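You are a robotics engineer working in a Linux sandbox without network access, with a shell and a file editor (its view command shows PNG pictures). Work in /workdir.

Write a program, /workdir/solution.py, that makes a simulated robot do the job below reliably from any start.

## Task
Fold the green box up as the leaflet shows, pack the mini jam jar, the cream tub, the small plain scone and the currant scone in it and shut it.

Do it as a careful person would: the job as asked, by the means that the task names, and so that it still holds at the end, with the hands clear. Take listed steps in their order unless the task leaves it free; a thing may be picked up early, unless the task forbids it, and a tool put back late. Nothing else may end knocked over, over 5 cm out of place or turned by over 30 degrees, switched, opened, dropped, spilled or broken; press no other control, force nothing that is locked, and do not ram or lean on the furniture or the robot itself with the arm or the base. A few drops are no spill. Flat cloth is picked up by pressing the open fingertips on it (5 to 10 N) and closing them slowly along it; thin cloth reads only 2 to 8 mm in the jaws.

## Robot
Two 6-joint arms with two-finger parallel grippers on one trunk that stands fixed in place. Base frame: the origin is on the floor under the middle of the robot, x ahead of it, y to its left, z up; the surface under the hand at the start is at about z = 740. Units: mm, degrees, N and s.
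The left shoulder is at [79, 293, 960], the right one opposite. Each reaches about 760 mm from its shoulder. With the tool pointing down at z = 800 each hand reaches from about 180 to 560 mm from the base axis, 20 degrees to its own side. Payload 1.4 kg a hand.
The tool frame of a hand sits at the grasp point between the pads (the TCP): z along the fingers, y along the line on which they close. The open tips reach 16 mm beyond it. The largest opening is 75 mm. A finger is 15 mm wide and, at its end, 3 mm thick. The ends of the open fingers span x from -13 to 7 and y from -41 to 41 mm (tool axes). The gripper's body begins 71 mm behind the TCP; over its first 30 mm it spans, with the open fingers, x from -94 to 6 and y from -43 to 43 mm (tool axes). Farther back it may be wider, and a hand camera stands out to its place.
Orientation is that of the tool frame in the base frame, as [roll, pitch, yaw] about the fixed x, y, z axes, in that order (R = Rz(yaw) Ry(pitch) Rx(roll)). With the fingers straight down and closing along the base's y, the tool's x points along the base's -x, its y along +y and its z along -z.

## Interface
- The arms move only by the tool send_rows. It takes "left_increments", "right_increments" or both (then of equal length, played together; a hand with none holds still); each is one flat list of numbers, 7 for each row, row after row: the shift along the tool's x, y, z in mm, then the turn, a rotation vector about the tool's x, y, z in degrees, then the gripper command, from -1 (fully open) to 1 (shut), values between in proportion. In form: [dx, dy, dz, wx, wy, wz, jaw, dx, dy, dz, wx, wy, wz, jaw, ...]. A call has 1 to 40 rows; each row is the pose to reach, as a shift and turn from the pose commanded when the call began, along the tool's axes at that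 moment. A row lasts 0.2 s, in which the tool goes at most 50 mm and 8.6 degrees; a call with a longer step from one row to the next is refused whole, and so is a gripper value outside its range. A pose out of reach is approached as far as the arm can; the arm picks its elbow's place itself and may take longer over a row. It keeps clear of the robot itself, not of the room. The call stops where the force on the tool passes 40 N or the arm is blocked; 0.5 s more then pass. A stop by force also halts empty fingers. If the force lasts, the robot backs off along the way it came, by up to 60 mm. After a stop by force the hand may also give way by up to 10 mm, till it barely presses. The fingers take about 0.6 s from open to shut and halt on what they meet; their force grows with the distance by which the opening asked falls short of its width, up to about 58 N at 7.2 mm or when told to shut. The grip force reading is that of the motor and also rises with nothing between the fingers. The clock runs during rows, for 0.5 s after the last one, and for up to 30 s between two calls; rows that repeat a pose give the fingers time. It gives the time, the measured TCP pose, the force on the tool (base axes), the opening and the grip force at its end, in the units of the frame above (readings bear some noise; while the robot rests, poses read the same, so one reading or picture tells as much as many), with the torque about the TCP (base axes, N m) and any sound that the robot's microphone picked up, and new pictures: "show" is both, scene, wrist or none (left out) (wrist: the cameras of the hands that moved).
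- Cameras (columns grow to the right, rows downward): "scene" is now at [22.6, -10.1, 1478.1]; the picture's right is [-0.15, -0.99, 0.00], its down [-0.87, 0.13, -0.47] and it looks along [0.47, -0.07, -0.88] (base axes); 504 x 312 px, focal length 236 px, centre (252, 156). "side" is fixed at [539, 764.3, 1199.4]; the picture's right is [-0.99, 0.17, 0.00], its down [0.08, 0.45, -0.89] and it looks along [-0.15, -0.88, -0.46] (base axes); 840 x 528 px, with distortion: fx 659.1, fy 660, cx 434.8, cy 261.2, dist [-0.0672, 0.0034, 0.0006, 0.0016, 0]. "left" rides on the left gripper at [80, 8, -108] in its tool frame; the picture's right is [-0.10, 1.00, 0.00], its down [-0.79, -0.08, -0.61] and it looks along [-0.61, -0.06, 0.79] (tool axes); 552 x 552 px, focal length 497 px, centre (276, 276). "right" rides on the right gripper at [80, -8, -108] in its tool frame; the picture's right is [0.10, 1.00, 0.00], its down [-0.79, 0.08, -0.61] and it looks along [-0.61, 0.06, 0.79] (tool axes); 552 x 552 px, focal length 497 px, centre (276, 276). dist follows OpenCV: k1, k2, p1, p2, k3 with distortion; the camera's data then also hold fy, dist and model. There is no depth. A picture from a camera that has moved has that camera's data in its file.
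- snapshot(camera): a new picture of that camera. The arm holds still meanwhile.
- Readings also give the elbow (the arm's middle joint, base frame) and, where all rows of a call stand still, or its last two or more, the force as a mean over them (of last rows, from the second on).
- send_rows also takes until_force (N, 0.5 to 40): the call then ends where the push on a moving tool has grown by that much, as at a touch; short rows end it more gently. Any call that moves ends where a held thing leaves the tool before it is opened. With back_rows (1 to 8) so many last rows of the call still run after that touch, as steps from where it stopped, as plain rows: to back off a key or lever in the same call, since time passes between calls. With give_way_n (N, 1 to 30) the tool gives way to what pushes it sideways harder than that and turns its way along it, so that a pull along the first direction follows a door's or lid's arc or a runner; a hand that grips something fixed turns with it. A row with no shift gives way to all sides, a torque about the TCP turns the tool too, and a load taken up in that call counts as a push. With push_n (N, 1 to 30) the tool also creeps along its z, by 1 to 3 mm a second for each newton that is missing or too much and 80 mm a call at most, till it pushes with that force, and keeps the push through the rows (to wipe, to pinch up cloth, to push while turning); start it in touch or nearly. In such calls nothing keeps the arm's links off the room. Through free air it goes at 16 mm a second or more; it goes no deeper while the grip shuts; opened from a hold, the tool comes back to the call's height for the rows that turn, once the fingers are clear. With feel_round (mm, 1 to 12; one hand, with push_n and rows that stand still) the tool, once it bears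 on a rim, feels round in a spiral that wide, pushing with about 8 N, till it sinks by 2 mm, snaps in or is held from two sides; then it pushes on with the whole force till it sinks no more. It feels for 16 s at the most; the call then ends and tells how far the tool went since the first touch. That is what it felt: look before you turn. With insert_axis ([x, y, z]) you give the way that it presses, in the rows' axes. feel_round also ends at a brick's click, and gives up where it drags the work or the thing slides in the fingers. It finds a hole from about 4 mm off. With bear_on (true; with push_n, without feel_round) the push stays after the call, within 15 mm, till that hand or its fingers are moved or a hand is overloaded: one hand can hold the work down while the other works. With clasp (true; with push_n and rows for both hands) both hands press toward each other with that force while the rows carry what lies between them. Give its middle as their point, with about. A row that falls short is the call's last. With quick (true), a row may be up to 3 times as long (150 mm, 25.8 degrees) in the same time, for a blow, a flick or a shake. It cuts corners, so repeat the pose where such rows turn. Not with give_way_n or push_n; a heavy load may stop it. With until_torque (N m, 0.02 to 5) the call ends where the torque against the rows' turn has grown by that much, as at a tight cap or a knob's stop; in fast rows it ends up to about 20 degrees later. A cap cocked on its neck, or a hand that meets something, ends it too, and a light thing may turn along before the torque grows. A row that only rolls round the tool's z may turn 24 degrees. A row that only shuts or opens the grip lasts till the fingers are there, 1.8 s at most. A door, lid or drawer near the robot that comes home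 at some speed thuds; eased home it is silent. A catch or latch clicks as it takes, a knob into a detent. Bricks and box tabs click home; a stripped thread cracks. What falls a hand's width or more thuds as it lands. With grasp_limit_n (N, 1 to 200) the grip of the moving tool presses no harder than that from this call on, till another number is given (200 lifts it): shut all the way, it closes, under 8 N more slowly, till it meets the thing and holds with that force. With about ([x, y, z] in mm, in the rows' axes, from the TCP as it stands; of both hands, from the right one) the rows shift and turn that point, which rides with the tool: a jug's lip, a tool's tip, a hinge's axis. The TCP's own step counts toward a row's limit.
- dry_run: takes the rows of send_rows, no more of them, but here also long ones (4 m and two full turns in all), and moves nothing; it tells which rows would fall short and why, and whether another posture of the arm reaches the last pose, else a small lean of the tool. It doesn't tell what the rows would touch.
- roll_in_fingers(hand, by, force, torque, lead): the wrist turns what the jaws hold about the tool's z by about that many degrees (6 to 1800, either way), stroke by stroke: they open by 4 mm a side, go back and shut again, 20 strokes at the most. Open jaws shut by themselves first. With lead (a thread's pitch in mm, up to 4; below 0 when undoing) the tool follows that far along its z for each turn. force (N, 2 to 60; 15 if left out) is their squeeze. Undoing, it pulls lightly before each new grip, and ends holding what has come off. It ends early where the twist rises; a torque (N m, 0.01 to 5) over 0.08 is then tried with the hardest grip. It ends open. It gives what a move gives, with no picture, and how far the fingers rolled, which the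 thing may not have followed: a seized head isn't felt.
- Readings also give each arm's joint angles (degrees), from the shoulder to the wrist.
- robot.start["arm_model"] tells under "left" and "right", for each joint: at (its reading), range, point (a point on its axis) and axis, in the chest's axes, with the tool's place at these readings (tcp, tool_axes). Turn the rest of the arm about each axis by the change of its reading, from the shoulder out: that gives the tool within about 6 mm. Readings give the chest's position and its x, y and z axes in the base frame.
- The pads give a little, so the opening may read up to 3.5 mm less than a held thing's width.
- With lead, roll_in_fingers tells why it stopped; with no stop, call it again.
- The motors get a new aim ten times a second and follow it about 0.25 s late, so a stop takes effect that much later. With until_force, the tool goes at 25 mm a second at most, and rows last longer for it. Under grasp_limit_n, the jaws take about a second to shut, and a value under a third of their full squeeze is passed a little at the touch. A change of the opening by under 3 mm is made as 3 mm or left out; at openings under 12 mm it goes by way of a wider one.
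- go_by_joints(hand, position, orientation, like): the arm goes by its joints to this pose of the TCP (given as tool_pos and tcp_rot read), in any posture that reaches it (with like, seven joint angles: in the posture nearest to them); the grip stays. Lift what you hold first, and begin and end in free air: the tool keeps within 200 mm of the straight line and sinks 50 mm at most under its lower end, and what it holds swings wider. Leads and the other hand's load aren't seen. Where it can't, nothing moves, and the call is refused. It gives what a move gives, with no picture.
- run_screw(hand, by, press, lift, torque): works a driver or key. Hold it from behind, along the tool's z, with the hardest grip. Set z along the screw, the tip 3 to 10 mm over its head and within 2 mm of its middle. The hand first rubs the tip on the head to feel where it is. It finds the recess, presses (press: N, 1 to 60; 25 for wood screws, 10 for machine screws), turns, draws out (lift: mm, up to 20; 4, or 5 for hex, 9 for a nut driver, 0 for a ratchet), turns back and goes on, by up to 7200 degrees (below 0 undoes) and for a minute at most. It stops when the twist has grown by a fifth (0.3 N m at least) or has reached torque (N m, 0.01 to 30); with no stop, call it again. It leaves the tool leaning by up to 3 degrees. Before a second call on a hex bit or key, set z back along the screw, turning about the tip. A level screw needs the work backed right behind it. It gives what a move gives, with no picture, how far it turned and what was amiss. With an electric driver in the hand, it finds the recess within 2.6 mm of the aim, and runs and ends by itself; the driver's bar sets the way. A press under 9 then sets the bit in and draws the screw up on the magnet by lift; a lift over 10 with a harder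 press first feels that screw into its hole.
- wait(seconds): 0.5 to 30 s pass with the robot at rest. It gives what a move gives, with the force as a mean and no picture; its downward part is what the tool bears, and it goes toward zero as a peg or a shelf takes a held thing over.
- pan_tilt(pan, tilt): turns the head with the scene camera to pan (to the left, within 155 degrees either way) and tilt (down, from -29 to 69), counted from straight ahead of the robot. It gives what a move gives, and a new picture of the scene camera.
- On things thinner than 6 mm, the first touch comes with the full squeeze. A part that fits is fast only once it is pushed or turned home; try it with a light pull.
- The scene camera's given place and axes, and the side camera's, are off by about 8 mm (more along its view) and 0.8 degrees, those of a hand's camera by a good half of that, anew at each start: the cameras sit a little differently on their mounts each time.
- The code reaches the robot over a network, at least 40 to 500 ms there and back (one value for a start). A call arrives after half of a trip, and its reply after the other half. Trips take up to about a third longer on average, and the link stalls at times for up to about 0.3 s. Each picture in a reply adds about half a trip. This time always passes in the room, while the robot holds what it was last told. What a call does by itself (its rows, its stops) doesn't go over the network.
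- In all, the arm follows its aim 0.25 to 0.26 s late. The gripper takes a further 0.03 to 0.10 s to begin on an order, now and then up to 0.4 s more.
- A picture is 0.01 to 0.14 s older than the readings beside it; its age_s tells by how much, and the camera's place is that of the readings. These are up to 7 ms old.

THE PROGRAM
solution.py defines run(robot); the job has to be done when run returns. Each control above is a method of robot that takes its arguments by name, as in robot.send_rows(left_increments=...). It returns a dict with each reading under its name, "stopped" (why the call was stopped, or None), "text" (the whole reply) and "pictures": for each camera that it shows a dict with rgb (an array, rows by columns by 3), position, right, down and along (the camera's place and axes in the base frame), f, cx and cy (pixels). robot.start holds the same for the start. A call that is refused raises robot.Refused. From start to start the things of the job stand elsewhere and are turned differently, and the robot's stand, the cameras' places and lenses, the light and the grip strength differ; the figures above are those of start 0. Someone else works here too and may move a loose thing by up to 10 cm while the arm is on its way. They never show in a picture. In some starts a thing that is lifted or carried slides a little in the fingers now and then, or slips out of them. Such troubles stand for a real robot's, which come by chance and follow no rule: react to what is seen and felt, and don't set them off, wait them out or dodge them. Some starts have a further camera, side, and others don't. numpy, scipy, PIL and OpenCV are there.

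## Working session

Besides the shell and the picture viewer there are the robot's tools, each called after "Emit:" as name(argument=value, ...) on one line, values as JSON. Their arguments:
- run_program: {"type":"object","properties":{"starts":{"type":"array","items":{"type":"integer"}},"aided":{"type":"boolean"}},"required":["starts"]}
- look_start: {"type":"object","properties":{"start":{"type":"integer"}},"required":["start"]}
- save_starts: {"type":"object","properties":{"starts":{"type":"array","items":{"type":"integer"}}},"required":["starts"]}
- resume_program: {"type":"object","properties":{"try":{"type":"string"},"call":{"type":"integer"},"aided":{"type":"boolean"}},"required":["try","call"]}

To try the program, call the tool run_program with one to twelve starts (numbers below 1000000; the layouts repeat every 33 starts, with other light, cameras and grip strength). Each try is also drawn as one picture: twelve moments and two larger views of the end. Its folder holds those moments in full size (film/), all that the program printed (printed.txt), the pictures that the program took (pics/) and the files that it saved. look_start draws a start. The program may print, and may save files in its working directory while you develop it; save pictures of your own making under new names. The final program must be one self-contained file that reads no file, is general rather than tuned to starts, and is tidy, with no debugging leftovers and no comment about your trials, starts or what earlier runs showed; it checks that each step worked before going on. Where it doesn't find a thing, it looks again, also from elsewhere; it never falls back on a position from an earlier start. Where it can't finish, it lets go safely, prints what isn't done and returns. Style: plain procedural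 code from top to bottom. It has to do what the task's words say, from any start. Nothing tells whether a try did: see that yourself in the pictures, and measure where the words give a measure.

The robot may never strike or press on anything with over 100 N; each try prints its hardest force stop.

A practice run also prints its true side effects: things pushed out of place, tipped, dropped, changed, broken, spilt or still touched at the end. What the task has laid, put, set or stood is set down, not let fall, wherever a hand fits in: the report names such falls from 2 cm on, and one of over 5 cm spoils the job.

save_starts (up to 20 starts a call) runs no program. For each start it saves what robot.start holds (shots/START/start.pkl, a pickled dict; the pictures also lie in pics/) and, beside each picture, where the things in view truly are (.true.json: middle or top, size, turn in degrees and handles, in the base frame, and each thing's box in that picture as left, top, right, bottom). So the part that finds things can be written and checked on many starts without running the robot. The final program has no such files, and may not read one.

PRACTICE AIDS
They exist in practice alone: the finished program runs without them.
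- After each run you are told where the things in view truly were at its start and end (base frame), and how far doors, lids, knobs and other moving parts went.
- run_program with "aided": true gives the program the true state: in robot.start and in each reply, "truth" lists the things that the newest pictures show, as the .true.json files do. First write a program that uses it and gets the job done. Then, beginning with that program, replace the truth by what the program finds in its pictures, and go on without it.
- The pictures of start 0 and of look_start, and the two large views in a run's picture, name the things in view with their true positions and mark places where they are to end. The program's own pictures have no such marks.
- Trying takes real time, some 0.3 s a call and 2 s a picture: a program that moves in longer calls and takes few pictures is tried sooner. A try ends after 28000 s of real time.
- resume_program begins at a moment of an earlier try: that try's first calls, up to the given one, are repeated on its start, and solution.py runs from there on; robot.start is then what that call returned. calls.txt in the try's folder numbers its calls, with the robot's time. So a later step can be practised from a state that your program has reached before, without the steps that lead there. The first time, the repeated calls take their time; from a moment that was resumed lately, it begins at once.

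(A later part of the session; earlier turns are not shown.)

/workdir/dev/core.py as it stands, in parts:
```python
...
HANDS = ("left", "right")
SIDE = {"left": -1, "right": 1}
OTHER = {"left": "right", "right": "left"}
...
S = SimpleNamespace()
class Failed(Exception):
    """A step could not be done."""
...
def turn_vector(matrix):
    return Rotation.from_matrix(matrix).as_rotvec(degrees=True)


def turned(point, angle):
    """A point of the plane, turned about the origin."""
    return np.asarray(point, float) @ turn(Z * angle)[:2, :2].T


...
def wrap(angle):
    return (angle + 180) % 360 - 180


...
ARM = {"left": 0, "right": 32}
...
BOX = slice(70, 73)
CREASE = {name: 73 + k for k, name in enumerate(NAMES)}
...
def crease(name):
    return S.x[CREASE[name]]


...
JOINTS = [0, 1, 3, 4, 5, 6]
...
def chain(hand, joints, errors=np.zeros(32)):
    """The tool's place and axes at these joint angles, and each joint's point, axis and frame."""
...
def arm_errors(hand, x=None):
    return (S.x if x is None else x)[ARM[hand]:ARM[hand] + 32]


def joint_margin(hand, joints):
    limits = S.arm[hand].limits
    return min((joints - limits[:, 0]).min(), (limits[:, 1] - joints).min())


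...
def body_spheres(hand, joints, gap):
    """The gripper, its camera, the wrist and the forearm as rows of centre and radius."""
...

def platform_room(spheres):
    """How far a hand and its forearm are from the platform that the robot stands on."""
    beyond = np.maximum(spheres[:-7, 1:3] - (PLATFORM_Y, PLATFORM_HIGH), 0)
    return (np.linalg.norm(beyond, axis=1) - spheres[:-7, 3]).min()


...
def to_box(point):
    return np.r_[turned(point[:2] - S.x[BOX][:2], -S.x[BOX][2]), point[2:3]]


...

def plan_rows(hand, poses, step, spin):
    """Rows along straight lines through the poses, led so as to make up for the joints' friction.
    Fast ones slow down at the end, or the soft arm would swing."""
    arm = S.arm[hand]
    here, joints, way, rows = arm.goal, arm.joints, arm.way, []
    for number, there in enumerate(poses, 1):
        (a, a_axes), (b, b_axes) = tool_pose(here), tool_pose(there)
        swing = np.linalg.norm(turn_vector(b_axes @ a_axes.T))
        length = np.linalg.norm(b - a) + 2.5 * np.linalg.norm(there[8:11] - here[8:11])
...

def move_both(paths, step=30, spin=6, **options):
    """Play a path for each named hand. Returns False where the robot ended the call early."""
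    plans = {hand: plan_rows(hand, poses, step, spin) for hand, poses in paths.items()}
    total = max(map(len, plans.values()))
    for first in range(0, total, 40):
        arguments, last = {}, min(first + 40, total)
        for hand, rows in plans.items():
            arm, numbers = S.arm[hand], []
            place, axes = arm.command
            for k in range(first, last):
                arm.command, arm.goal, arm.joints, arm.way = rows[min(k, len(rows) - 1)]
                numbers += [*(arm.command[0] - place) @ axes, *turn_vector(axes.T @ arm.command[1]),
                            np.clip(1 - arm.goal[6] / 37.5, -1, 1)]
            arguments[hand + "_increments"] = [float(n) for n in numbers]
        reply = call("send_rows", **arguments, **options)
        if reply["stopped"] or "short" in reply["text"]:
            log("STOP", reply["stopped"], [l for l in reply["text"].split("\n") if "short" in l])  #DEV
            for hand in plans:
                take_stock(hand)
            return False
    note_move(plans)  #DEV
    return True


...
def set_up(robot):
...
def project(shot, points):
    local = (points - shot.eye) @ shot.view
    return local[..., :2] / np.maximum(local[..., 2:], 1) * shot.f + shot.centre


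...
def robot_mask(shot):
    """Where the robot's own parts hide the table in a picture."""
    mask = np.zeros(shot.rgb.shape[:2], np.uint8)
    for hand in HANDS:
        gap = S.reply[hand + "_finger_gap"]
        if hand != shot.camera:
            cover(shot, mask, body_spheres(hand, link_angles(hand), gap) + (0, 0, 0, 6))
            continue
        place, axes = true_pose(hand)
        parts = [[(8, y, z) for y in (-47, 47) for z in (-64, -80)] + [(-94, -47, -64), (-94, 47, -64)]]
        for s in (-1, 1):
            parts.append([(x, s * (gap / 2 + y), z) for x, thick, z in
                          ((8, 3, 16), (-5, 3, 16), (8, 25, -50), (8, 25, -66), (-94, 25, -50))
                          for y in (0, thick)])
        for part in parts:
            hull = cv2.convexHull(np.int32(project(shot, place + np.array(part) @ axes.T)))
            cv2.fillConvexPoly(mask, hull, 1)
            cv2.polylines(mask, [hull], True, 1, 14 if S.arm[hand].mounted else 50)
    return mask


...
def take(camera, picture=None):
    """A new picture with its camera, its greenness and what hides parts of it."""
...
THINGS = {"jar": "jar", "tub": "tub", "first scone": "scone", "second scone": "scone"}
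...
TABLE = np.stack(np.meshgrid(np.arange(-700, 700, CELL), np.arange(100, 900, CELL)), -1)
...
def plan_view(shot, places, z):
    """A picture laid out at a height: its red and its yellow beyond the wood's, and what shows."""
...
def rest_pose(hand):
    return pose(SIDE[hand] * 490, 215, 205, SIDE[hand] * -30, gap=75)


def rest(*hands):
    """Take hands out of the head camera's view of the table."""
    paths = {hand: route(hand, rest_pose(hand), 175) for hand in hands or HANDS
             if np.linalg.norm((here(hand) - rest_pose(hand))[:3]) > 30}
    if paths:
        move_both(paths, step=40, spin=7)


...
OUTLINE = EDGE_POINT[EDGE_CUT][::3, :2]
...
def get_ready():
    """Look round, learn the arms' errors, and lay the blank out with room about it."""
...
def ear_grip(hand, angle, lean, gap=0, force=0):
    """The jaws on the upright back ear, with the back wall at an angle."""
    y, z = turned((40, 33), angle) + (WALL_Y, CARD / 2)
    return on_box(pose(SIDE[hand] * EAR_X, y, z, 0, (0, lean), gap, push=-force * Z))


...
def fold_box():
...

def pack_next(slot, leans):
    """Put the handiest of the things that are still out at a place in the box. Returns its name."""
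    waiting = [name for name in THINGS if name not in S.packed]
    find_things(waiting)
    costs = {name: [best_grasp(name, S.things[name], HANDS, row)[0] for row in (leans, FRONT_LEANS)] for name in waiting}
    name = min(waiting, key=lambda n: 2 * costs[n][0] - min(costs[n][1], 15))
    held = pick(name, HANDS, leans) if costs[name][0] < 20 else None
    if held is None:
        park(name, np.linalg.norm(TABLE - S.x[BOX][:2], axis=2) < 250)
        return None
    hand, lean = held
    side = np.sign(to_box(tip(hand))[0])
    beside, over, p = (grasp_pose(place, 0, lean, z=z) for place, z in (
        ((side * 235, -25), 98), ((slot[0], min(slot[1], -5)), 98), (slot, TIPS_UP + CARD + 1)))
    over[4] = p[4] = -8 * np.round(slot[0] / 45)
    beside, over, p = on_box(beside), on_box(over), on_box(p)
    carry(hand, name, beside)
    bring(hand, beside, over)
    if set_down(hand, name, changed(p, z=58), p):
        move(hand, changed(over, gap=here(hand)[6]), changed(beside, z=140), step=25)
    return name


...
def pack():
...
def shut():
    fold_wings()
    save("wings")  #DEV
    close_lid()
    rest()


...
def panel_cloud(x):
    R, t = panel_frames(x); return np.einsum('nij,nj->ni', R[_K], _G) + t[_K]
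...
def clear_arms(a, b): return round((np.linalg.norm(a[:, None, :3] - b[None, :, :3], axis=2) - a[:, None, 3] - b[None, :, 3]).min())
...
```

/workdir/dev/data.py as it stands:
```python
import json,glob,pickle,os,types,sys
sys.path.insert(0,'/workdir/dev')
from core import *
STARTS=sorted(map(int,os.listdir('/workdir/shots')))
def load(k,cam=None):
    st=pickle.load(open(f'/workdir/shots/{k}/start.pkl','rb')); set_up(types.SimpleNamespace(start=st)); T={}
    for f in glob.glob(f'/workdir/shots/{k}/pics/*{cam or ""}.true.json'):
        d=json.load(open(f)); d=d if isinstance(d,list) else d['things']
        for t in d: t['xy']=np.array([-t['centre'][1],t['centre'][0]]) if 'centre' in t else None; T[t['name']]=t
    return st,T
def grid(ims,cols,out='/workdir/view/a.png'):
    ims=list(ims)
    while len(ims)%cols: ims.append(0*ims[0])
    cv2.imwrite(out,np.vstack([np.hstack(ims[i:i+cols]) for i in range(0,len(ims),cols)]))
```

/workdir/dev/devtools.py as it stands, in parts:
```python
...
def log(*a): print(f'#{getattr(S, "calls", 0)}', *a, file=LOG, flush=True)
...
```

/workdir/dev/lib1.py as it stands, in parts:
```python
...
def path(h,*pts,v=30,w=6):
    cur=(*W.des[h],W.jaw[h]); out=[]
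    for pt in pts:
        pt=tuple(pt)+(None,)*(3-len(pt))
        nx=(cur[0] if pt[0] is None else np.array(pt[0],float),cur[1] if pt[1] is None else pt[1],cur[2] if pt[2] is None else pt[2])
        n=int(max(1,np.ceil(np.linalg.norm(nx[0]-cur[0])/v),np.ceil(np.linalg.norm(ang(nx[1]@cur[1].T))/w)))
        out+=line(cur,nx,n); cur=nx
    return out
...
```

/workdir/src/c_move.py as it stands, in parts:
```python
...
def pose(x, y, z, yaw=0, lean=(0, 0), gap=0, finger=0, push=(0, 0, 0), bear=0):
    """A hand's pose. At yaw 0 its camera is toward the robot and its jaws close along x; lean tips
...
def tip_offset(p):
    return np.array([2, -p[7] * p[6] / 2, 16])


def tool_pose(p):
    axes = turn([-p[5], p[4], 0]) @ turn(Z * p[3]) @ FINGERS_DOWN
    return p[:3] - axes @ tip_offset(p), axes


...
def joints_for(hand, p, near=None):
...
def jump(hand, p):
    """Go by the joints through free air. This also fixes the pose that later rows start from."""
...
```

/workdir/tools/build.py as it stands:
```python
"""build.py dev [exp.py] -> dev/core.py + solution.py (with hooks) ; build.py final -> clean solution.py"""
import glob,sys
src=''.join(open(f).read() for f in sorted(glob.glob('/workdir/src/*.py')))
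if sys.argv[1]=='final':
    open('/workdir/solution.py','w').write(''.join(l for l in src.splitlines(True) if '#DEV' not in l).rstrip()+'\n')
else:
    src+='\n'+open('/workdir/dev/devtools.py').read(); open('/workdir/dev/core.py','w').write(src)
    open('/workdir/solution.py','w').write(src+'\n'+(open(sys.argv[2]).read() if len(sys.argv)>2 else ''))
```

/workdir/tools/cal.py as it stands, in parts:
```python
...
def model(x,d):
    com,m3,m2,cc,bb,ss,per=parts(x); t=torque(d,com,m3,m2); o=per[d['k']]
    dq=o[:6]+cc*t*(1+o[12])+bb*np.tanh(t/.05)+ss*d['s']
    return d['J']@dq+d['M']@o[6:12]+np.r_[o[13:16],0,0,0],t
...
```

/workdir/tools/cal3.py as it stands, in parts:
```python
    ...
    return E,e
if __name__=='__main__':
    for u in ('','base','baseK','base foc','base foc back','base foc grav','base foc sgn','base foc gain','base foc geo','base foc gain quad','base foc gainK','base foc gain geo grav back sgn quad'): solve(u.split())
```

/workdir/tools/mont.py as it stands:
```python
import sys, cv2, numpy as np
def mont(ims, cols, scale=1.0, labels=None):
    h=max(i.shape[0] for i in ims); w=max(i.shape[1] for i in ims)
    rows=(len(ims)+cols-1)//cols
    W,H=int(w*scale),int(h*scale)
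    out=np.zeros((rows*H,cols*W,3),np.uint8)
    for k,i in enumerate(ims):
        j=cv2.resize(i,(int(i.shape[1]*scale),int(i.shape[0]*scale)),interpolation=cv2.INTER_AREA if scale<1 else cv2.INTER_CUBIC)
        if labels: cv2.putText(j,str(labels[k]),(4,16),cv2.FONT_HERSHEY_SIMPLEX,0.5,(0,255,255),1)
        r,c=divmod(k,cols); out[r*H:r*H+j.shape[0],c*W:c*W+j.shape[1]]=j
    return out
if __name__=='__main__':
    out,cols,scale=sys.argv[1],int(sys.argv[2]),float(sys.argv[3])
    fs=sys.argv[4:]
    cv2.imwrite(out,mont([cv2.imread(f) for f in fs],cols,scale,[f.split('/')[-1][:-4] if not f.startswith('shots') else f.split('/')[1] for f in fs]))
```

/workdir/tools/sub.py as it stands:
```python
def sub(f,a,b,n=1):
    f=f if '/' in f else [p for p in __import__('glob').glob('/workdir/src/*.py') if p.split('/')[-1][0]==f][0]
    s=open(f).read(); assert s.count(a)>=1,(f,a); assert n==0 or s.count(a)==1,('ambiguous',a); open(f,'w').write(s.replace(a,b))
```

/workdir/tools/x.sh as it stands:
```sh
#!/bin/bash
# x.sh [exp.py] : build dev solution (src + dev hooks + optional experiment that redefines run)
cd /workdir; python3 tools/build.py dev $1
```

```bash
cd /workdir && python3 - <<'E'
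import sys; sys.path.insert(0,'tools')
from sub import sub
sub('b','''        zero=np.array(model["at"])[JOINTS], limits=np.array(model["range"])[JOINTS],
''','''        zero=np.array(model["at"])[JOINTS], limits=limits,
''')
sub('b','''    return SimpleNamespace(
        zero=''','''    limits = np.array(model["range"])[JOINTS]
    limits[2, 0] = STRAIGHTEST_ELBOW
    return SimpleNamespace(
        zero=''')
sub('b','''PLATFORM_Y, PLATFORM_HIGH = 160, 125
''','''STRAIGHTEST_ELBOW = 22
PLATFORM_Y, PLATFORM_HIGH = 160, 125
''')
sub('a','''from scipy import ndimage
''','''from scipy import ndimage
from scipy.optimize import lsq_linear
''')
sub('c','''def reaches(hand, *poses, margin=4):''','''def nearest_joints(hand, p, near):
    """Joint angles for a pose. Where their limits do not allow it, the tool's turn gives way."""
    joints, margin = joints_for(hand, p, near)
    if margin > 3:
        return joints
    low, high = S.arm[hand].limits.T + [[3], [-3]]
    joints, axes = np.clip(near, low, high), tool_pose(p)[1]
    for _ in range(30):
        place, got_axes, points, joint_axes, _ = chain(hand, joints, arm_errors(hand))
        place = place + got_axes @ tip_offset(p)
        miss = np.r_[p[:3] - place, 0.3 * turn_vector(axes @ got_axes.T), np.zeros(6)]
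        slope = np.r_[np.radians(np.cross(joint_axes, place - points)).T, 0.3 * joint_axes.T, 0.1 * np.eye(6)]
        step = lsq_linear(slope, miss, (np.maximum(low - joints, -10), np.minimum(high - joints, 10)), "bvls").x
        joints = joints + step
        if abs(step).max() < 0.03:
            break
    note_bend(hand, p, miss)  #DEV
    if np.linalg.norm(miss[:3]) > 6:
        raise Failed(f"the {hand} hand does not reach {p[:3].round()}")
    return joints


def reaches(hand, *poses, margin=4):''')
sub('c','''    joints, margin = joints_for(hand, p)
    if margin < 1:
        raise Failed(f"the {hand} hand does not reach {p[:3].round()}")
    place''','''    joints = joints_for(hand, p)[0]
    place''')
sub('c','''            solved, margin = joints_for(hand, p, joints)
''','''            solved = nearest_joints(hand, p, joints)
''')
sub('c','''            if min(margin, joint_margin(hand, solved)) < 1.5:
                raise Failed(f"the {hand} hand does not reach {p[:3].round()}")
''','''            solved = np.clip(solved, arm.limits[:, 0] + 1.5, arm.limits[:, 1] - 1.5)
''')
sub('f','''pose(SIDE[hand] * 490, 215, 205, SIDE[hand] * -30, gap=75)''','''pose(SIDE[hand] * 415, 280, 280, 0, (0, -30), 75)''')
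E
cat >> dev/devtools.py <<'E'
_BEND = {}
def note_bend(h, p, miss):
    b = np.linalg.norm(miss[3:6]) / 0.3
    if b > 3 and b > _BEND.get(S.calls, 0) + 4: _BEND[S.calls] = b; log('BEND', h, round(b), p[:6])
E
cat > /tmp/t.py <<'E'
import sys; sys.path.insert(0,'/workdir/dev')
from data import *
st,T=load(3); s=T['slotted biscuit stand']['xy']
REL={n:t['xy']-s for n,t in T.items() if t['xy'] is not None and any(w in n for w in ('ginger','biscuit','cane','gable','cake'))}
print({n:(r.tolist(),T[n].get('size')) for n,r in REL.items()})
L={}
for k in range(33):
    st,T=load(k); c=[T[n]['xy']-r for n,r in REL.items() if n in T]
    print(k,np.median(c,0) if c else None,[ (n[:5],T[n]['xy'].round().tolist()) for n in ('green box','mini jam jar','cream tub','small plain scone','currant scone') if n in T], T.get('green box',{}).get('yaw',0)+90)
E
tools/x.sh; python3 /tmp/t.py | sed 's/\.0//g'
```

```text
{'striped candy cane': ([86, -100], [31, 8, 76]), 'gingerbread fence': ([2, -100], [75, 7, 45]), 'pointed fir biscuit': ([48, -50], [60, 7, 86]), 'red door biscuit': ([-81, -100], [27, 7, 58]), 'flat-topped fir biscuit': ([-48, -50], [60, 7, 75]), 'gingerbread chimney': ([83, 0], [36, 28, 45]), 'gingerbread side wall': ([-31, 0], [128, 7, 73]), 'slotted biscuit stand': ([0, 0], [210, 240, 22]), 'gingerbread roof panel': ([0, 50], [136, 7, 100])}
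0 [-470.  399.] [('green', [-30, 370]), ('mini ', [272, 456]), ('cream', [325, 361]), ('small', [-258, 455]), ('curra', [-277, 578])] 12
1 None [('green', [-203, 499]), ('mini ', [196, 411]), ('cream', [319, 520]), ('small', [-407, 421]), ('curra', [-391, 651])] 225
2 None [('green', [44, 388]), ('mini ', [282, 568]), ('cream', [431, 515]), ('small', [-192, 658]), ('curra', [-282, 363])] 0
3 [-620.  449.] [('green', [-187, 367]), ('mini ', [106, 506]), ('cream', [225, 505]), ('small', [-451, 498]), ('curra', [-431, 601])] 5
4 [-620.  449.] [('green', [-59, 445]), ('mini ', [241, 374]), ('cream', [248, 462]), ('small', [-343, 606]), ('curra', [-377, 445])] 11
5 [-470.  499.] [('green', [45, 424]), ('mini ', [234, 596]), ('cream', [349, 608]), ('small', [-287, 475]), ('curra', [-294, 633])] -3
6 None [('green', [-68, 392]), ('mini ', [235, 389]), ('cream', [354, 402]), ('small', [-351, 439]), ('curra', [-378, 547])] 25
7 [-520.  499.] [('green', [-97, 416]), ('mini ', [298, 472]), ('cream', [214, 471]), ('small', [-254, 753]), ('curra', [-331, 519])] -22
8 [-520.  449.] [('green', [-12, 389]), ('mini ', [405, 333]), ('cream', [333, 532]), ('small', [-296, 568]), ('curra', [-262, 421])] 26
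9 None [('green', [-68, 369]), ('mini ', [440, 497]), ('cream', [287, 461]), ('small', [-155, 526]), ('curra', [-289, 483])] 3
10 [-570.  499.] [('green', [-127, 408]), ('mini ', [279, 449]), ('cream', [362, 483]), ('small', [-396, 550]), ('curra', [-374, 409])] 33
11 None [('green', [141, 327]), ('mini ', [304, 515]), ('cream', [336, 368]), ('small', [-213, 402]), ('curra', [-293, 385])] -39
12 None [('green', [13, 367]), ('mini ', [343, 324]), ('cream', [371, 479]), ('small', [-155, 545]), ('curra', [-213, 440])] 8
13 [-520.  399.] [('green', [7, 320]), ('mini ', [205, 527]), ('cream', [286, 434]), ('small', [-321, 387]), ('curra', [-281, 572])] -18
14 [-470.  449.] [('green', [33, 405]), ('mini ', [250, 544]), ('cream', [432, 544]), ('small', [-219, 523]), ('curra', [-275, 344])] 3
15 None [('green', [14, 419]), ('mini ', [213, 561]), ('cream', [301, 494]), ('small', [-263, 524]), ('curra', [-391, 493])] -5
16 [-420.  499.] [('green', [56, 431]), ('mini ', [423, 523]), ('cream', [367, 597]), ('small', [-125, 640]), ('curra', [-238, 596])] 1
17 None [('green', [-78, 363]), ('mini ', [260, 515]), ('cream', [291, 320]), ('small', [-379, 488]), ('curra', [-293, 559])] -17
18 None [('green', [-86, 407]), ('mini ', [174, 585]), ('cream', [253, 542]), ('small', [-331, 693]), ('curra', [-429, 427])] 23
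19 [-570.  549.] [('green', [-12, 438]), ('mini ', [181, 612]), ('cream', [316, 644]), ('small', [-350, 704]), ('curra', [-318, 605])] 38
20 [-570.  399.] [('green', [-128, 299]), ('mini ', [304, 521]), ('cream', [123, 485]), ('small', [-321, 552]), ('curra', [-414, 481])] 1
21 None [('green', [98, 354]), ('mini ', [387, 296]), ('cream', [531, 484]), ('small', [-112, 545]), ('curra', [-230, 364])] 24
22 [-570.  499.] [('green', [-99, 401]), ('mini ', [284, 558]), ('cream', [247, 392]), ('small', [-359, 406]), ('curra', [-426, 661])] -32
23 [-620.  499.] [('green', [-213, 444]), ('mini ', [182, 505]), ('cream', [154, 433]), ('small', [-322, 620]), ('curra', [-425, 627])] 31
24 [-470.  449.] [('green', [3, 396]), ('mini ', [450, 533]), ('cream', [316, 476]), ('small', [-181, 584]), ('curra', [-287, 527])] 7
25 [-520.  449.] [('green', [-30, 390]), ('mini ', [294, 422]), ('cream', [263, 518]), ('small', [-225, 592]), ('curra', [-327, 330])] 1
26 None [('green', [-42, 457]), ('mini ', [259, 290]), ('cream', [299, 424]), ('small', [-259, 603]), ('curra', [-279, 299])] -6
27 [-570.  499.] [('green', [-23, 416]), ('mini ', [191, 575]), ('cream', [281, 491]), ('small', [-355, 697]), ('curra', [-260, 683])] 9
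28 None [('green', [-16, 444]), ('mini ', [327, 551]), ('cream', [338, 473]), ('small', [-325, 501]), ('curra', [-267, 647])] -10
29 [-620.  399.] [('green', [-192, 471]), ('mini ', [271, 352]), ('cream', [-62, 219]), ('small', [-431, 273]), ('curra', [-449, 447])] 43
30 None [('green', [-76, 410]), ('mini ', [274, 512]), ('cream', [213, 630]), ('small', [-181, 700]), ('curra', [-355, 569])] -33
31 None [('green', [-54, 346]), ('mini ', [256, 538]), ('cream', [400, 445]), ('small', [-214, 571]), ('curra', [-332, 382])] 30
32 None [('green', [2, 301]), ('mini ', [241, 311]), ('cream', [240, 502]), ('small', [-366, 474]), ('curra', [-301, 373])] 38
```

```bash
cd /workdir && cat > dev/world.py <<'E'
"""layouts from the saved starts: obstacles by the gingerbread stand's place"""
import sys; sys.path.insert(0,'/workdir/dev')
import numpy as np
def boxes(s):
    x,y=s  # (lo, hi) boxes
    return {'rack':((x-105,y-120,0),(x+105,y+120,25)),'rack2':((x-100,y-105,0),(x+102,y-40,95)),'rack3':((x-90,y-40,0),(x+102,y+112,142)),
            'leaflet':((x+660,y+195,0),(x+1040,y+330,12)),'leaflet2':((x+660,y+225,0),(x+1040,y+330,290)),
            'gleaf':((x-420,y+190,0),(x+30,y+330,290)),'board':((x-420,y-200,0),(x-160,y+80,20)),
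            'wall':((x+1160,-500,-500),(x+2000,1500,1500))}
def wood(s,eye,P):
    x,y=s; ok=(P[...,0]<x+1110)&(P[...,1]>y-250)&(P[...,1]<y+400)
    d=np.dstack([P,np.zeros(P.shape[:2])])-eye
    for n,(lo,hi) in boxes(s).items():
        a,b=(np.array(lo)-eye)/d,(np.array(hi)-eye)/d
        t0,t1=np.minimum(a,b).max(-1),np.maximum(a,b).min(-1); ok&=~((t0<=t1)&(t0<1.001)&(t1>0))
    return ok
E
cat > /tmp/t.py <<'E'
import sys; sys.path.insert(0,'/workdir/dev')
from data import *
import world
L={}; ims=[]
for k in range(33):
    st,T=load(k); sh=take('scene',st['pictures']['scene']); v=plan_view(sh,TABLE,0)
    cand=[(x,y) for x in range(-670,-369,50) for y in range(349,600,50)]
    sc=[np.sum((world.wood(c,sh.eye,TABLE)==(v.wood|v.card))&v.seen) for c in cand]; c=cand[int(np.argmax(sc))]
    L[k]=dict(stand=c,box=np.r_[T['green box']['xy'],wrap(T['green box']['yaw']+90)],things={a:T[b]['xy'] for a,b in zip(THINGS,('mini jam jar','cream tub','small plain scone','currant scone'))})
    print(k,c,end='; ')
    if k in (3,5,16,19,20,27):
        px=project(sh,np.dstack([TABLE,np.zeros(TABLE.shape[:2])])).astype(np.float32); im=cv2.remap(sh.rgb[...,::-1].copy(),px[...,0]-.5,px[...,1]-.5,1)
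        w=world.wood(c,sh.eye,TABLE); im[w^ndimage.binary_erosion(w)]=(0,0,255); ims.append(cv2.resize(im[::-1],None,fx=1.5,fy=1.5))
pickle.dump(L,open('/workdir/dev/layouts.pkl','wb')); grid(ims,3)
E
rm -f view/a.png; python3 /tmp/t.py
```

```text
0 (-470, 449); 1 (-620, 449); 2 (-570, 499); 3 (-620, 449); 4 (-670, 449); 5 (-470, 499); 6 (-570, 399); 7 (-470, 499); 8 (-570, 449); 9 (-520, 449); 10 (-620, 499); 11 (-420, 449); 12 (-470, 449); 13 (-470, 449); 14 (-470, 449); 15 (-620, 499); 16 (-420, 499); 17 (-620, 449); 18 (-670, 499); 19 (-570, 549); 20 (-620, 449); 21 (-420, 449); 22 (-620, 499); 23 (-670, 499); 24 (-520, 449); 25 (-570, 449); 26 (-570, 449); 27 (-570, 499); 28 (-520, 449); 29 (-670, 449); 30 (-570, 499); 31 (-520, 449); 32 (-570, 449); 
```

View /workdir/view/a.png

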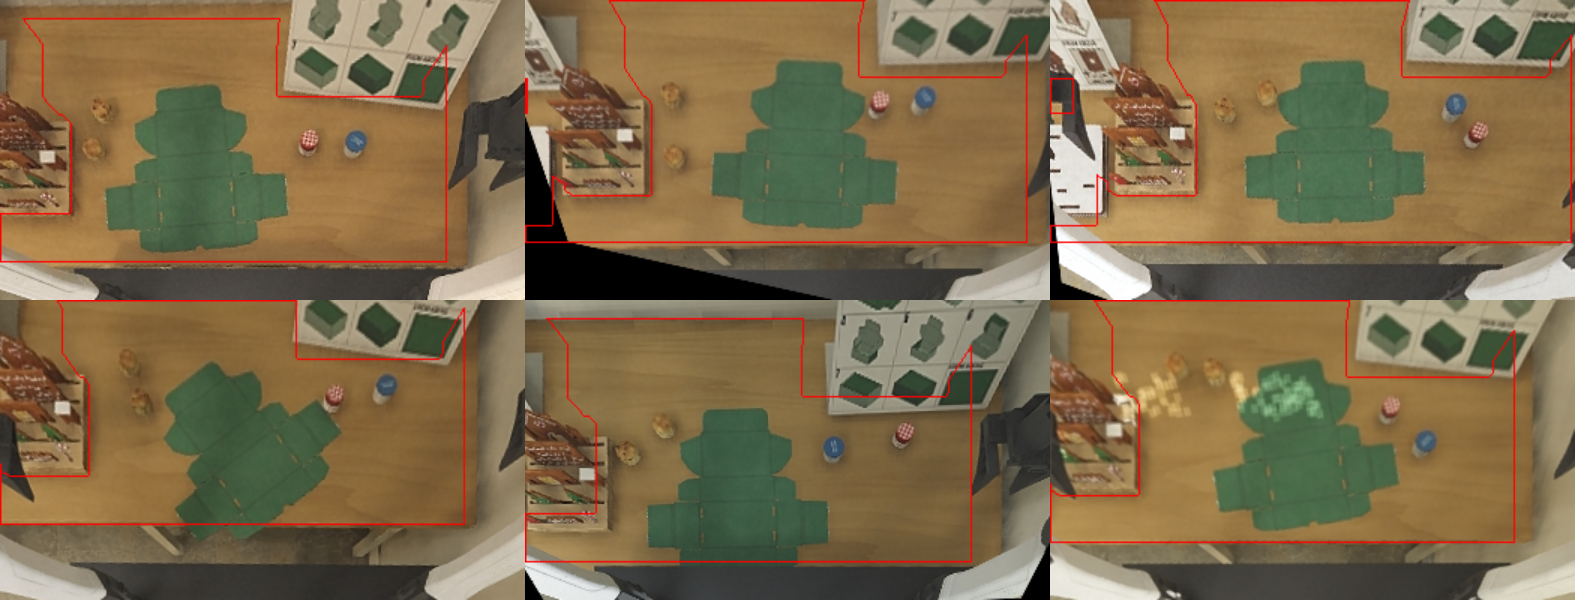

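```bash
cd /workdir && sed -i 's/x+1110/x+1145/' dev/world.py && cat > dev/mk_layouts.py <<'E'
import sys; sys.path.insert(0,'/workdir/dev')
from data import *
REL={'striped candy cane':(86,-100),'gingerbread fence':(2,-100),'pointed fir biscuit':(48,-50),'red door biscuit':(-81,-100),'flat-topped fir biscuit':(-48,-50),'gingerbread chimney':(83,0),'gingerbread side wall':(-31,0),'slotted biscuit stand':(0,0),'gingerbread roof panel':(0,50),'iced cake board':(-290,-60),'doorway gable':(0,100)}
L=pickle.load(open('/workdir/dev/layouts.pkl','rb')); known={1:(-570,449),2:(-470,499),11:(-470,399)}
for k in STARTS:
    st,T=load(k); c=[T[n]['xy']-r for n,r in REL.items() if n in T]
    if c: known[k%33]=tuple(np.median(c,0).round().astype(int).tolist())
for k,c in known.items(): L[k]['stand']=c
print('unknown',[k for k in range(33) if k not in known]); print({k:L[k]['stand'] for k in L}); pickle.dump(L,open('/workdir/dev/layouts.pkl','wb'))
E
python3 dev/mk_layouts.py
```

```text
unknown [6, 12, 15, 17, 18, 21, 26, 28, 30, 31, 32]
{0: (-470, 399), 1: (-570, 449), 2: (-470, 499), 3: (-620, 449), 4: (-620, 449), 5: (-470, 499), 6: (-570, 399), 7: (-520, 499), 8: (-520, 449), 9: (-470, 399), 10: (-570, 499), 11: (-470, 399), 12: (-470, 449), 13: (-520, 399), 14: (-470, 449), 15: (-620, 499), 16: (-420, 499), 17: (-620, 449), 18: (-670, 499), 19: (-570, 549), 20: (-570, 399), 21: (-420, 449), 22: (-570, 499), 23: (-620, 499), 24: (-470, 449), 25: (-520, 449), 26: (-570, 449), 27: (-570, 499), 28: (-520, 449), 29: (-620, 399), 30: (-570, 499), 31: (-520, 449), 32: (-570, 449)}
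```

Emit:
save_starts(starts=[39,45,48,50,51,54,59,61,63,64,65,92,94,96,97,98,105,111,114,116])

```text
shots/39: start.pkl, pics/000_scene.true.json, pics/000_right.true.json, pics/000_left.true.json, pics/000_side.true.json
shots/45: start.pkl, pics/000_scene.true.json, pics/000_right.true.json, pics/000_left.true.json, pics/000_side.true.json
shots/48: start.pkl, pics/000_scene.true.json, pics/000_right.true.json, pics/000_left.true.json, pics/000_side.true.json
shots/50: start.pkl, pics/000_scene.true.json, pics/000_right.true.json, pics/000_left.true.json, pics/000_side.true.json
shots/51: start.pkl, pics/000_scene.true.json, pics/000_right.true.json, pics/000_left.true.json, pics/000_side.true.json
shots/54: start.pkl, pics/000_scene.true.json, pics/000_right.true.json, pics/000_left.true.json, pics/000_side.true.json
shots/59: start.pkl, pics/000_scene.true.json, pics/000_right.true.json, pics/000_left.true.json, pics/000_side.true.json
shots/61: start.pkl, pics/000_scene.true.json, pics/000_right.true.json, pics/000_left.true.json, pics/000_side.true.json
shots/63: start.pkl, pics/000_scene.true.json, pics/000_right.true.json, pics/000_left.true.json, pics/000_side.true.json
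shots/64: start.pkl, pics/000_scene.true.json, pics/000_right.true.json, pics/000_left.true.json, pics/000_side.true.json
shots/65: start.pkl, pics/000_scene.true.json, pics/000_right.true.json, pics/000_left.true.json, pics/000_side.true.json
shots/92: start.pkl, pics/000_scene.true.json, pics/000_right.true.json, pics/000_left.true.json, pics/000_side.true.json
shots/94: start.pkl, pics/000_scene.true.json, pics/000_right.true.json, pics/000_left.true.json, pics/000_side.true.json
shots/96: start.pkl, pics/000_scene.true.json, pics/000_right.true.json, pics/000_left.true.json, pics/000_side.true.json
shots/97: start.pkl, pics/000_scene.true.json, pics/000_right.true.json, pics/000_left.true.json, pics/000_side.true.json
shots/98: start.pkl, pics/000_scene.true.json, pics/000_right.true.json, pics/000_left.true.json, pics/000_side.true.json
shots/105: start.pkl, pics/000_scene.true.json, pics/000_right.true.json, pics/000_left.true.json, pics/000_side.true.json
shots/111: start.pkl, pics/000_scene.true.json, pics/000_right.true.json, pics/000_left.true.json, pics/000_side.true.json
shots/114: start.pkl, pics/000_scene.true.json, pics/000_right.true.json, pics/000_left.true.json, pics/000_side.true.json
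shots/116: start.pkl, pics/000_scene.true.json, pics/000_right.true.json, pics/000_left.true.json, pics/000_side.true.json
```

```bash
cd /workdir && python3 dev/mk_layouts.py
```

```text
unknown [6, 18, 21, 30, 32]
{0: (-470, 399), 1: (-570, 449), 2: (-470, 499), 3: (-620, 449), 4: (-620, 449), 5: (-470, 499), 6: (-570, 399), 7: (-520, 499), 8: (-520, 449), 9: (-470, 399), 10: (-570, 499), 11: (-470, 399), 12: (-470, 399), 13: (-520, 399), 14: (-470, 449), 15: (-570, 499), 16: (-420, 499), 17: (-570, 399), 18: (-670, 499), 19: (-570, 549), 20: (-570, 399), 21: (-420, 449), 22: (-570, 499), 23: (-620, 499), 24: (-470, 449), 25: (-520, 449), 26: (-520, 449), 27: (-570, 499), 28: (-520, 449), 29: (-620, 399), 30: (-570, 499), 31: (-520, 449), 32: (-570, 449)}
```

```bash
cd /workdir && sed -i 's/known={1:(-570,449),2:(-470,499),11:(-470,399)}/known={1:(-570,449),2:(-470,499),11:(-470,399),6:(-520,399),18:(-620,499),21:(-420,399),30:(-520,499),32:(-520,399)}/' dev/mk_layouts.py && python3 dev/mk_layouts.py >/dev/null && cat > dev/sim.py <<'E'
"""kinematic stand-in: sim.py [ready|all] layouts... ; oracle vision, checks clearances of every row"""
import sys; sys.path.insert(0,'/workdir/dev')
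import pickle,types,traceback,os,time
os.environ['OMP_NUM_THREADS']=os.environ['OPENBLAS_NUM_THREADS']='1'
import numpy as np, core as C, world
from core import *
L=pickle.load(open('/workdir/dev/layouts.pkl','rb'))
EYE=np.array([10,22,738.]); W=types.SimpleNamespace(); VERB=os.environ.get('V')
SKIP={'plan_rows','move','move_both','<dictcomp>','<listcomp>','<genexpr>','plan','flag','check','nearest_joints','note_bend','<lambda>'}
def where():
    f=[f.name for f in traceback.extract_stack() if f.name not in SKIP]; return '/'.join(f[-2:])
def flag(kind,v,extra=''):
    k=(kind,where())
    if k not in W.flags or v<W.flags[k][0]: W.flags[k]=(round(v),extra)
def call(name,**kw):
    S.calls+=1; W.rows+=len(kw.get('left_increments',kw.get('right_increments',[])))//7
    for h in HANDS:
        g=S.arm[h].goal[6]
        if g<1:
            near=[n for n,p in W.things.items() if np.linalg.norm(p-S.arm[h].goal[:2])<20 and S.arm[h].goal[2]<25]
            if near and W.gap[h]>50: W.held[h]=near[0]
        else: W.held[h]=None
        if W.held[h]: W.things[W.held[h]]=S.arm[h].goal[:2].copy()
        W.gap[h]=g; S.reply[h+'_finger_gap']=45 if W.held[h] else max(g,2)
    S.reply['heard']='click'
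    return dict(stopped=None,text='',pictures={'scene':None})
_plan=C.plan_rows
def plan(hand,poses,step,spin):
    rows=_plan(hand,poses,step,spin); o=OTHER[hand]; so=body_spheres(o,S.arm[o].joints,S.arm[o].goal[6]); w=where()
    both=w.endswith(('rest','drag')); cloud=panel_cloud(S.x)[::3] if w.endswith(('travel','rest','bring')) and crease('back')>5 else None
    for r in rows[::2]+rows[-1:]:
        p=r[1]; sp=body_spheres(hand,r[2],45 if W.held[hand] else p[6]); at=p[:6].round().tolist()
        if W.held[hand]: sp=np.r_[[[*p[:2],p[2]+9,24]],sp]
        v=platform_room(sp)
        if v<8: flag('platform',v,at)
        v=clear_arms(sp,so)
        if v<10 and not both: flag('arms',v,at)
        for n,(lo,hi) in W.boxes.items():
            v=(np.linalg.norm(np.maximum(np.maximum(lo-sp[:,:3],sp[:,:3]-hi),0),axis=1)-sp[:,3]).min()
            if v<(15 if n=='wall' else 6): flag(n,v,at)
        for n,q in W.things.items():
            if n==W.held[hand] or np.linalg.norm(q-p[:2])<30 and ('pick' in w or 'set_' in w or 'pack_next' in w): continue
            v=(np.hypot(np.maximum(np.linalg.norm(sp[:,:2]-q,axis=1)-25,0),np.maximum(sp[:,2]-42,0))-sp[:,3]).min()
            if v<3 and n not in S.packed: flag('thing',v,(n,q.round().tolist(),at))
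        if cloud is not None and np.linalg.norm(p[:3]-poses[-1][:3])>25 and np.linalg.norm(p[:3]-S.arm[hand].goal[:3])>25:
            v=(np.linalg.norm(sp[:-7,None,:3]-cloud,axis=2)-sp[:-7,3:]).min()
            if v<3: flag('card',v,(to_box(p[:3]).round().tolist()))
    return rows
def bend(h,p,miss):
    b=np.linalg.norm(miss[3:6])/0.3
    if b>2 and not where().endswith(('travel','rest')) or b>25: flag('bend',-b,(h,p[:6].round().tolist()))
def plan_view(shot,places,z):
    w=world.wood(W.stand,EYE,places); return types.SimpleNamespace(wood=w,seen=np.ones_like(w),card=np.zeros_like(w))
def take(*a,**k): return types.SimpleNamespace(eye=EYE)
def locate_blank(): C.rest(); S.x[BOX]=W.box; return take()
def find_things(names): C.rest(); S.things.update({n:W.things[n]+W.rng.normal(0,3,2) for n in names})
_drag=C.drag
def drag(goal):
    _drag(goal); new=W.box+(goal-S.x[BOX])*W.rng.uniform(0.7,1.2)+W.rng.normal(0,1,3)*(3,3,1); W.drags+=1
    for t in np.linspace(0,1,5):
        b=W.box+(new-W.box)*t; pts=turned(OUTLINE,b[2])+b[:2]
        for n,q in W.things.items():
            v=np.linalg.norm(pts-q,axis=1).min()-25
            if v<3: flag('blank-thing',v,n)
        for n,(lo,hi) in W.boxes.items():
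            v=np.linalg.norm(np.maximum(np.maximum(lo[:2]-pts,pts-hi[:2]),0),axis=1).min()
            if v<5 and t>0 and lo[2]==0: flag('blank-'+n,v,b.round().tolist())
        if pts[:,1].min()<150 and t>0: flag('blank-platform',pts[:,1].min()-160,b.round().tolist())
    W.box=new
_park=C.park
def park(name,barred): W.parks+=1; _park(name,barred)
def study(shots,scans=()):
    if crease('right back ear')==10: S.x[CREASE['right back ear']]=11
def log(*a):
    if VERB: print(*a)
    if a[0]=='site': W.site=a[1]
C.__dict__.update(call=call,plan_rows=plan,note_bend=bend,plan_view=plan_view,take=take,locate_blank=locate_blank,find_things=find_things,drag=drag,park=park,study=study,log=log,
    look=lambda *c:True,spot_closely=lambda h,n,*a:W.things[n].copy(),tip=lambda h:S.arm[h].goal[:3],state=lambda *a:0,peek=lambda *a:0,save=lambda n:0,note_move=lambda p:0,note_room=lambda *a:0,compare=lambda *a:0,
    filled=lambda slot:(C.rest(),True)[1],note_failure=lambda:0)
def start(k,seed=0):
    st=dict(pickle.load(open(f'/workdir/shots/{k%33}/start.pkl','rb'))); set_up(types.SimpleNamespace(start=st)); l=L[k%33]; W.rng=np.random.default_rng(k*100+seed)
    for h in HANDS: S.x[ARM[h]:ARM[h]+6]=W.rng.normal(0,1,6)*(.3,.3,.3,1.3,1.5,2.5)+(0,0,0,-2.5,0,0)
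    W.stand,W.box,W.things=l['stand'],l['box'].astype(float),{n:p.astype(float) for n,p in l['things'].items()}
    W.boxes={n:(np.array(a),np.array(b)) for n,(a,b) in world.boxes(W.stand).items()}; W.flags={}; W.held=dict.fromkeys(HANDS); W.gap=dict.fromkeys(HANDS,75); W.drags=W.parks=W.rows=0; W.site=None
def show(k,err=''):
    print(k,'site',W.site,'drags',W.drags,'parks',W.parks,'rows',W.rows,'calls',S.calls,err)
    for (kind,w),(v,e) in W.flags.items(): print('   ',kind,w,v,str(e).replace('.0',''))
def one(k,mode):
    start(k); err=''
    try:
        C.get_ready()
        if mode=='all': C.fold_box(); C.pack(); C.shut()
    except Failed as e: err=f'FAILED {e} '+'/'.join(f.name for f in traceback.extract_tb(sys.exc_info()[2])[1:] if f.name not in SKIP)
    if VERB: print({n:p.round() for n,p in W.things.items()})
    show(k,err); sys.stdout.flush()
if __name__=='__main__':
    import multiprocessing as M
    ks=[int(a) for a in sys.argv[2:]] or range(33)
    with M.Pool(2) as P: P.starmap(one,[(k,sys.argv[1]) for k in ks],1)
E
time python3 dev/sim.py all 2 29
```

```text
2 site [ 10. 400.   0.] drags 1 parks 2 rows 2609 calls 279 
    rack3 travel/where -34 [-247, 388, 14, 6, -49, -14]
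    rack2 travel/where -15 [-247, 388, 14, 6, -49, -14]
    rack2 raise_side/where -5 [-233, 388, 11, 6, -49, -14]
    rack3 raise_side/where -34 [-233, 388, 11, 6, -49, -14]
29 site [-120.  395.    0.] drags 4 parks 4 rows 3100 calls 321 
    leaflet2 drag/where -13 [-5, 494, 8, 0, 25, 0]
    leaflet2 travel/where -1 [44, 482, 13, -2, 14, -0]
    leaflet2 draw_up_ear/where -1 [44, 482, 11, -2, 14, -0]
    bend bend/where -10 ('right', [24, 483, 40, -2, -11, 0])
    rack3 travel/where -34 [-385, 388, 26, 6, -49, -14]
    rack3 raise_side/where -34 [-371, 388, 11, 6, -49, -14]
    rack3 roll_side/where -14 [-334, 383, 56, 15, -44, -36]
real	0m21.195s
user	0m34.867s
sys	0m0.226s
```

```bash
cd /workdir && sed -i "s/^SKIP={/SKIP={'where','bend',/" dev/sim.py; ls shots/*/pics/000_side.png | tr '\n' ' ' | sed 's/shots.//g; s/.pics.000_side.png//g'; rm -f view/a.png; python3 tools/mont.py view/a.png 2 1 $(for k in 3 20 29 16 18 1 53 62; do ls shots/$k/pics/000_side.png 2>/dev/null; done | head -4)
```

```text
0 1 10 105 11 111 114 116 12 13 14 15 16 17 18 19 2 20 21 22 23 24 25 26 27 28 29 3 30 31 32 34 39 4 44 45 48 5 50 51 54 59 6 61 63 64 65 66 67 68 69 7 70 71 72 73 74 75 76 77 78 79 8 80 81 82 83 84 85 9 92 94 96 97 98 
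```

View /workdir/view/a.png

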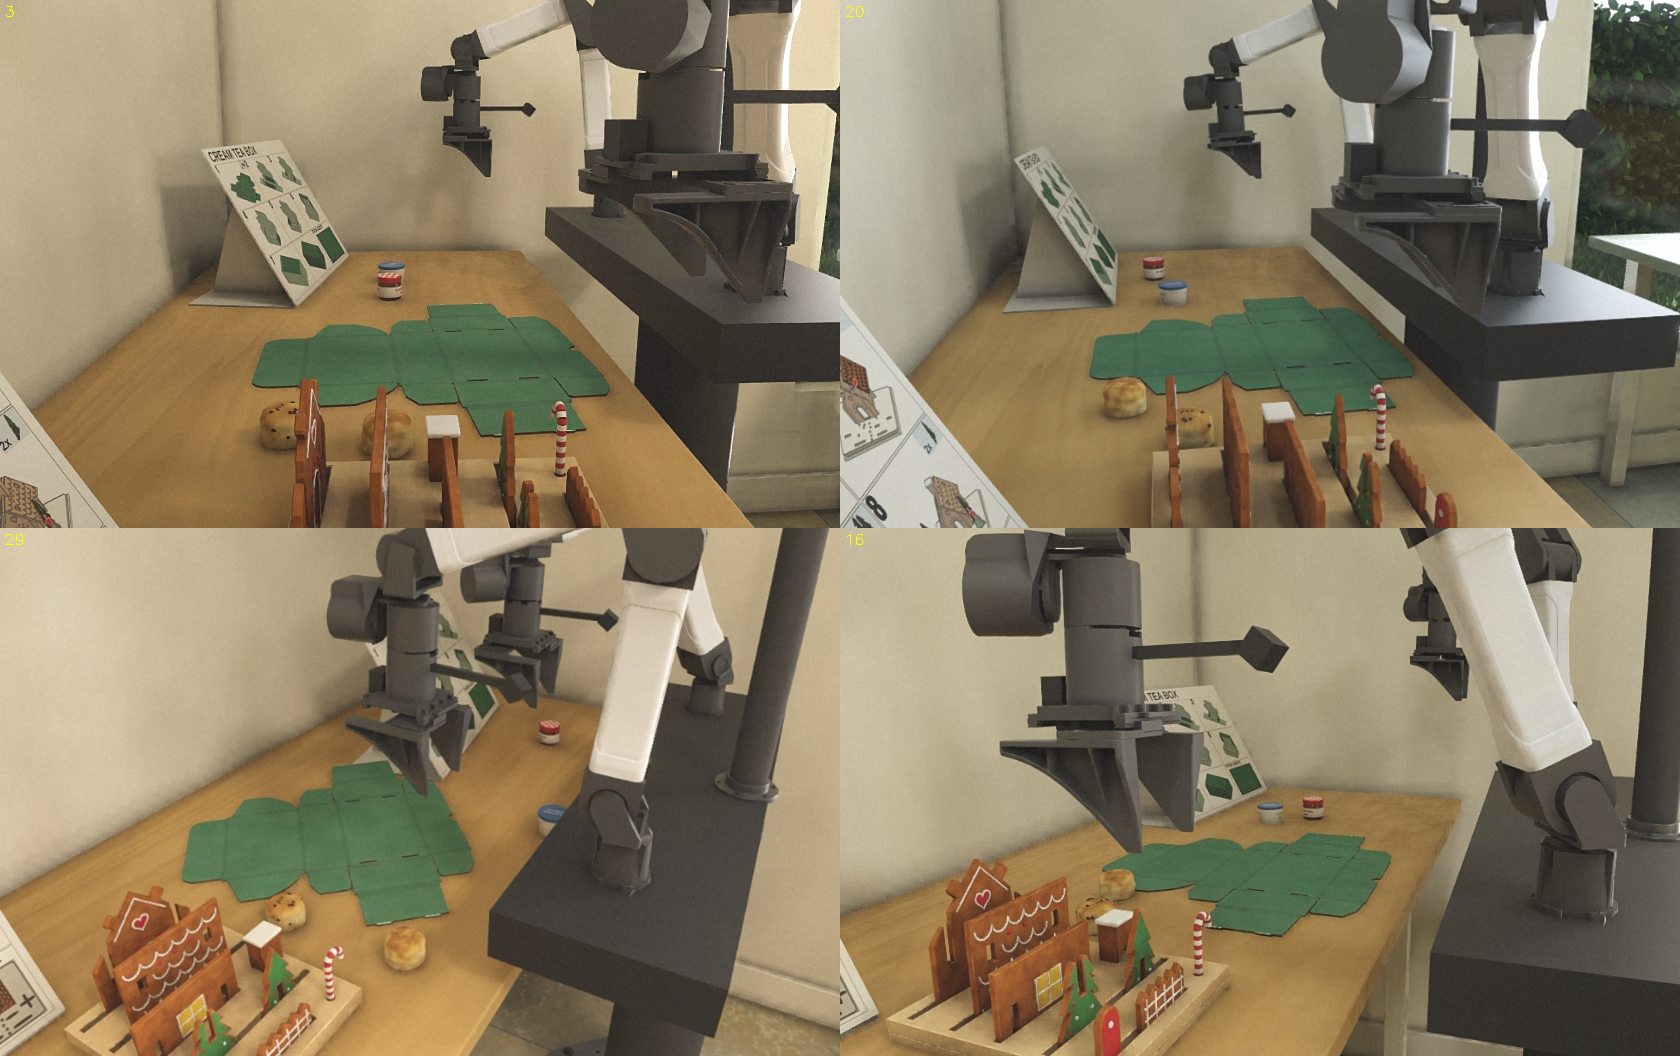

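```bash
cd /workdir && python3 - <<'E'
s=open('dev/world.py').read()
a=s.index('def boxes'); b=s.index('def wood')
s=s[:a]+'''ITEMS={'cane':(86,-100,31,8,84),'fence':(2,-100,75,7,53),'fir':(48,-50,60,7,94),'fir2':(-48,-50,60,7,83),'chimney':(83,0,36,28,67),'side':(-31,0,128,7,81),'roof':(0,50,136,7,108),'gable':(0,100,136,7,142),'rack':(0,0,210,240,22)}
def boxes(s):
    x,y=s; B={'rack '+n:((x+a-w/2,y+b-d/2,0),(x+a+w/2,y+b+d/2,h)) for n,(a,b,w,d,h) in ITEMS.items()}
    x0,y0=35+1.29*(x+620),592+1.35*(y-399)
    for i in range(6): B[f'leaflet {i}']=((x0,y0+30*i,0),(x0+430,y0+200,22+43*i))
    B['leaflet r']=((x0+220,y0-25,0),(x0+440,y0+30,30))
    B.update({'gleaf':((x-420,y+190,0),(x+30,y+330,290)),'board':((x-420,y-200,0),(x-160,y+80,20)),'wall':((x+1160,-500,-500),(x+2000,1500,1500))})
    return B
'''+s[b:]
open('dev/world.py','w').write(s)
s=open('dev/sim.py').read()
s=s.replace("flag(n,v,at)","flag(n.split()[0],v,(n,at))").replace("flag('blank-'+n,","flag('blank-'+n.split()[0],")
open('dev/sim.py','w').write(s)
E
cat > /tmp/t.py <<'E'
import sys; sys.path.insert(0,'/workdir/dev')
from sim import *
def go(x,stand):
    start(2,x+500); W.stand=stand; W.boxes={n:(np.array(a),np.array(b)) for n,(a,b) in world.boxes(stand).items()}
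    for h in HANDS: jump(h,rest_pose(h))
    S.x[BOX]=(x,400,0); W.things={}; W.site=(x,stand); err=''
    try: C.fold_box(); S.packed=list(THINGS); C.shut()
    except Failed as e: err=f'FAILED {e} '+'/'.join(f.name for f in traceback.extract_tb(sys.exc_info()[2])[1:] if f.name not in SKIP)
    show(x,err); sys.stdout.flush()
import multiprocessing as M
with M.Pool(2) as P: P.starmap(go,[(-130,(-620,399)),(-70,(-570,399)),(0,(-470,449)),(0,(-470,399)),(0,(-470,499)),(60,(-420,449)),(100,(-420,499))],1)
E
time python3 /tmp/t.py
```

```text
-70 site (-70, (-570, 399)) drags 0 parks 0 rows 1666 calls 192 
    bend start_back_wall/draw_up_ear -5 ('right', [73, 489, 40, 0, -11, 0])
    rack raise_side/travel -25 ('rack roof', [-333, 388, 14, 6, -49, -14])
    rack fold_left/raise_side -20 ('rack roof', [-319, 388, 11, 6, -49, -14])
    arms fold_right/fold_front_ear 9 [-11, 336, 43, 15, 12, -8]
-130 site (-130, (-620, 399)) drags 0 parks 0 rows 1748 calls 199 
    bend start_back_wall/draw_up_ear -12 ('right', [13, 489, 40, 0, -11, 0])
    rack raise_side/travel -34 ('rack roof', [-393, 388, 14, 6, -49, -14])
    rack fold_left/raise_side -34 ('rack roof', [-379, 388, 11, 6, -49, -14])
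    bend fold_wings/fold_wing -7 ('left', [-307, 457, 133, -85, -54, 7])
    bend fold_wings/hold_tuck -8 ('left', [-235, 466, 248, -88, -60, 2])
    bend fold_wings/leave_tuck -5 ('left', [-249, 418, 239, -114, -63, -24])
    bend close_lid/crush_tuck -8 ('right', [-136, 398, 229, 0, 22, 0])
0 site (0, (-470, 449)) drags 0 parks 0 rows 1667 calls 192 
    rack raise_side/travel -8 ('rack fir', [-263, 388, 14, 6, -49, -14])
    rack fold_left/raise_side -1 ('rack fir', [-249, 388, 11, 6, -49, -14])
0 site (0, (-470, 399)) drags 0 parks 0 rows 1667 calls 192 
    rack raise_side/travel -8 ('rack roof', [-263, 388, 14, 6, -49, -14])
    rack fold_left/raise_side -8 ('rack roof', [-249, 388, 11, 6, -49, -14])
0 site (0, (-470, 499)) drags 0 parks 0 rows 1667 calls 192 
    rack raise_side/travel -14 ('rack cane', [-263, 388, 14, 6, -49, -14])
    rack fold_left/raise_side -9 ('rack cane', [-249, 388, 11, 6, -49, -14])
60 site (60, (-420, 449)) drags 0 parks 0 rows 1668 calls 192 
    bend fold_front_wall/let_go -3 ('left', [35, 430, 121, 0, -15, 8])
    arms fold_left/fold_front_ear 9 [1, 336, 43, -15, -12, -8]
    rack raise_side/travel 0 ('rack fir', [-203, 388, 14, 6, -49, -14])
    rack fold_left/raise_side 4 ('rack fir', [-189, 388, 11, 6, -49, -14])
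100 site (100, (-420, 499)) drags 0 parks 0 rows 1746 calls 199 
    bend start_back_wall/press_floor -3 ('left', [75, 430, 6, 0, -15, 8])
    bend start_back_wall/let_go -5 ('left', [75, 430, 69, 0, -15, 8])
    bend fold_front_wall/press_floor -3 ('left', [75, 430, 17, 0, -15, 8])
    bend fold_front_wall/let_go -7 ('left', [75, 430, 123, 0, -15, 8])
    arms fold_left/fold_front_ear 9 [41, 336, 43, -15, -12, -8]
    bend fold_wings/hold_tuck -4 ('right', [205, 462, 248, 88, 60, 2])
    bend fold_wings/leave_tuck -7 ('right', [219, 466, 256, 88, 60, 2])
    bend fold_wings/fold_wing -3 ('right', [277, 457, 133, 85, 54, 7])
real	0m20.692s
user	0m32.978s
sys	0m2.340s
```

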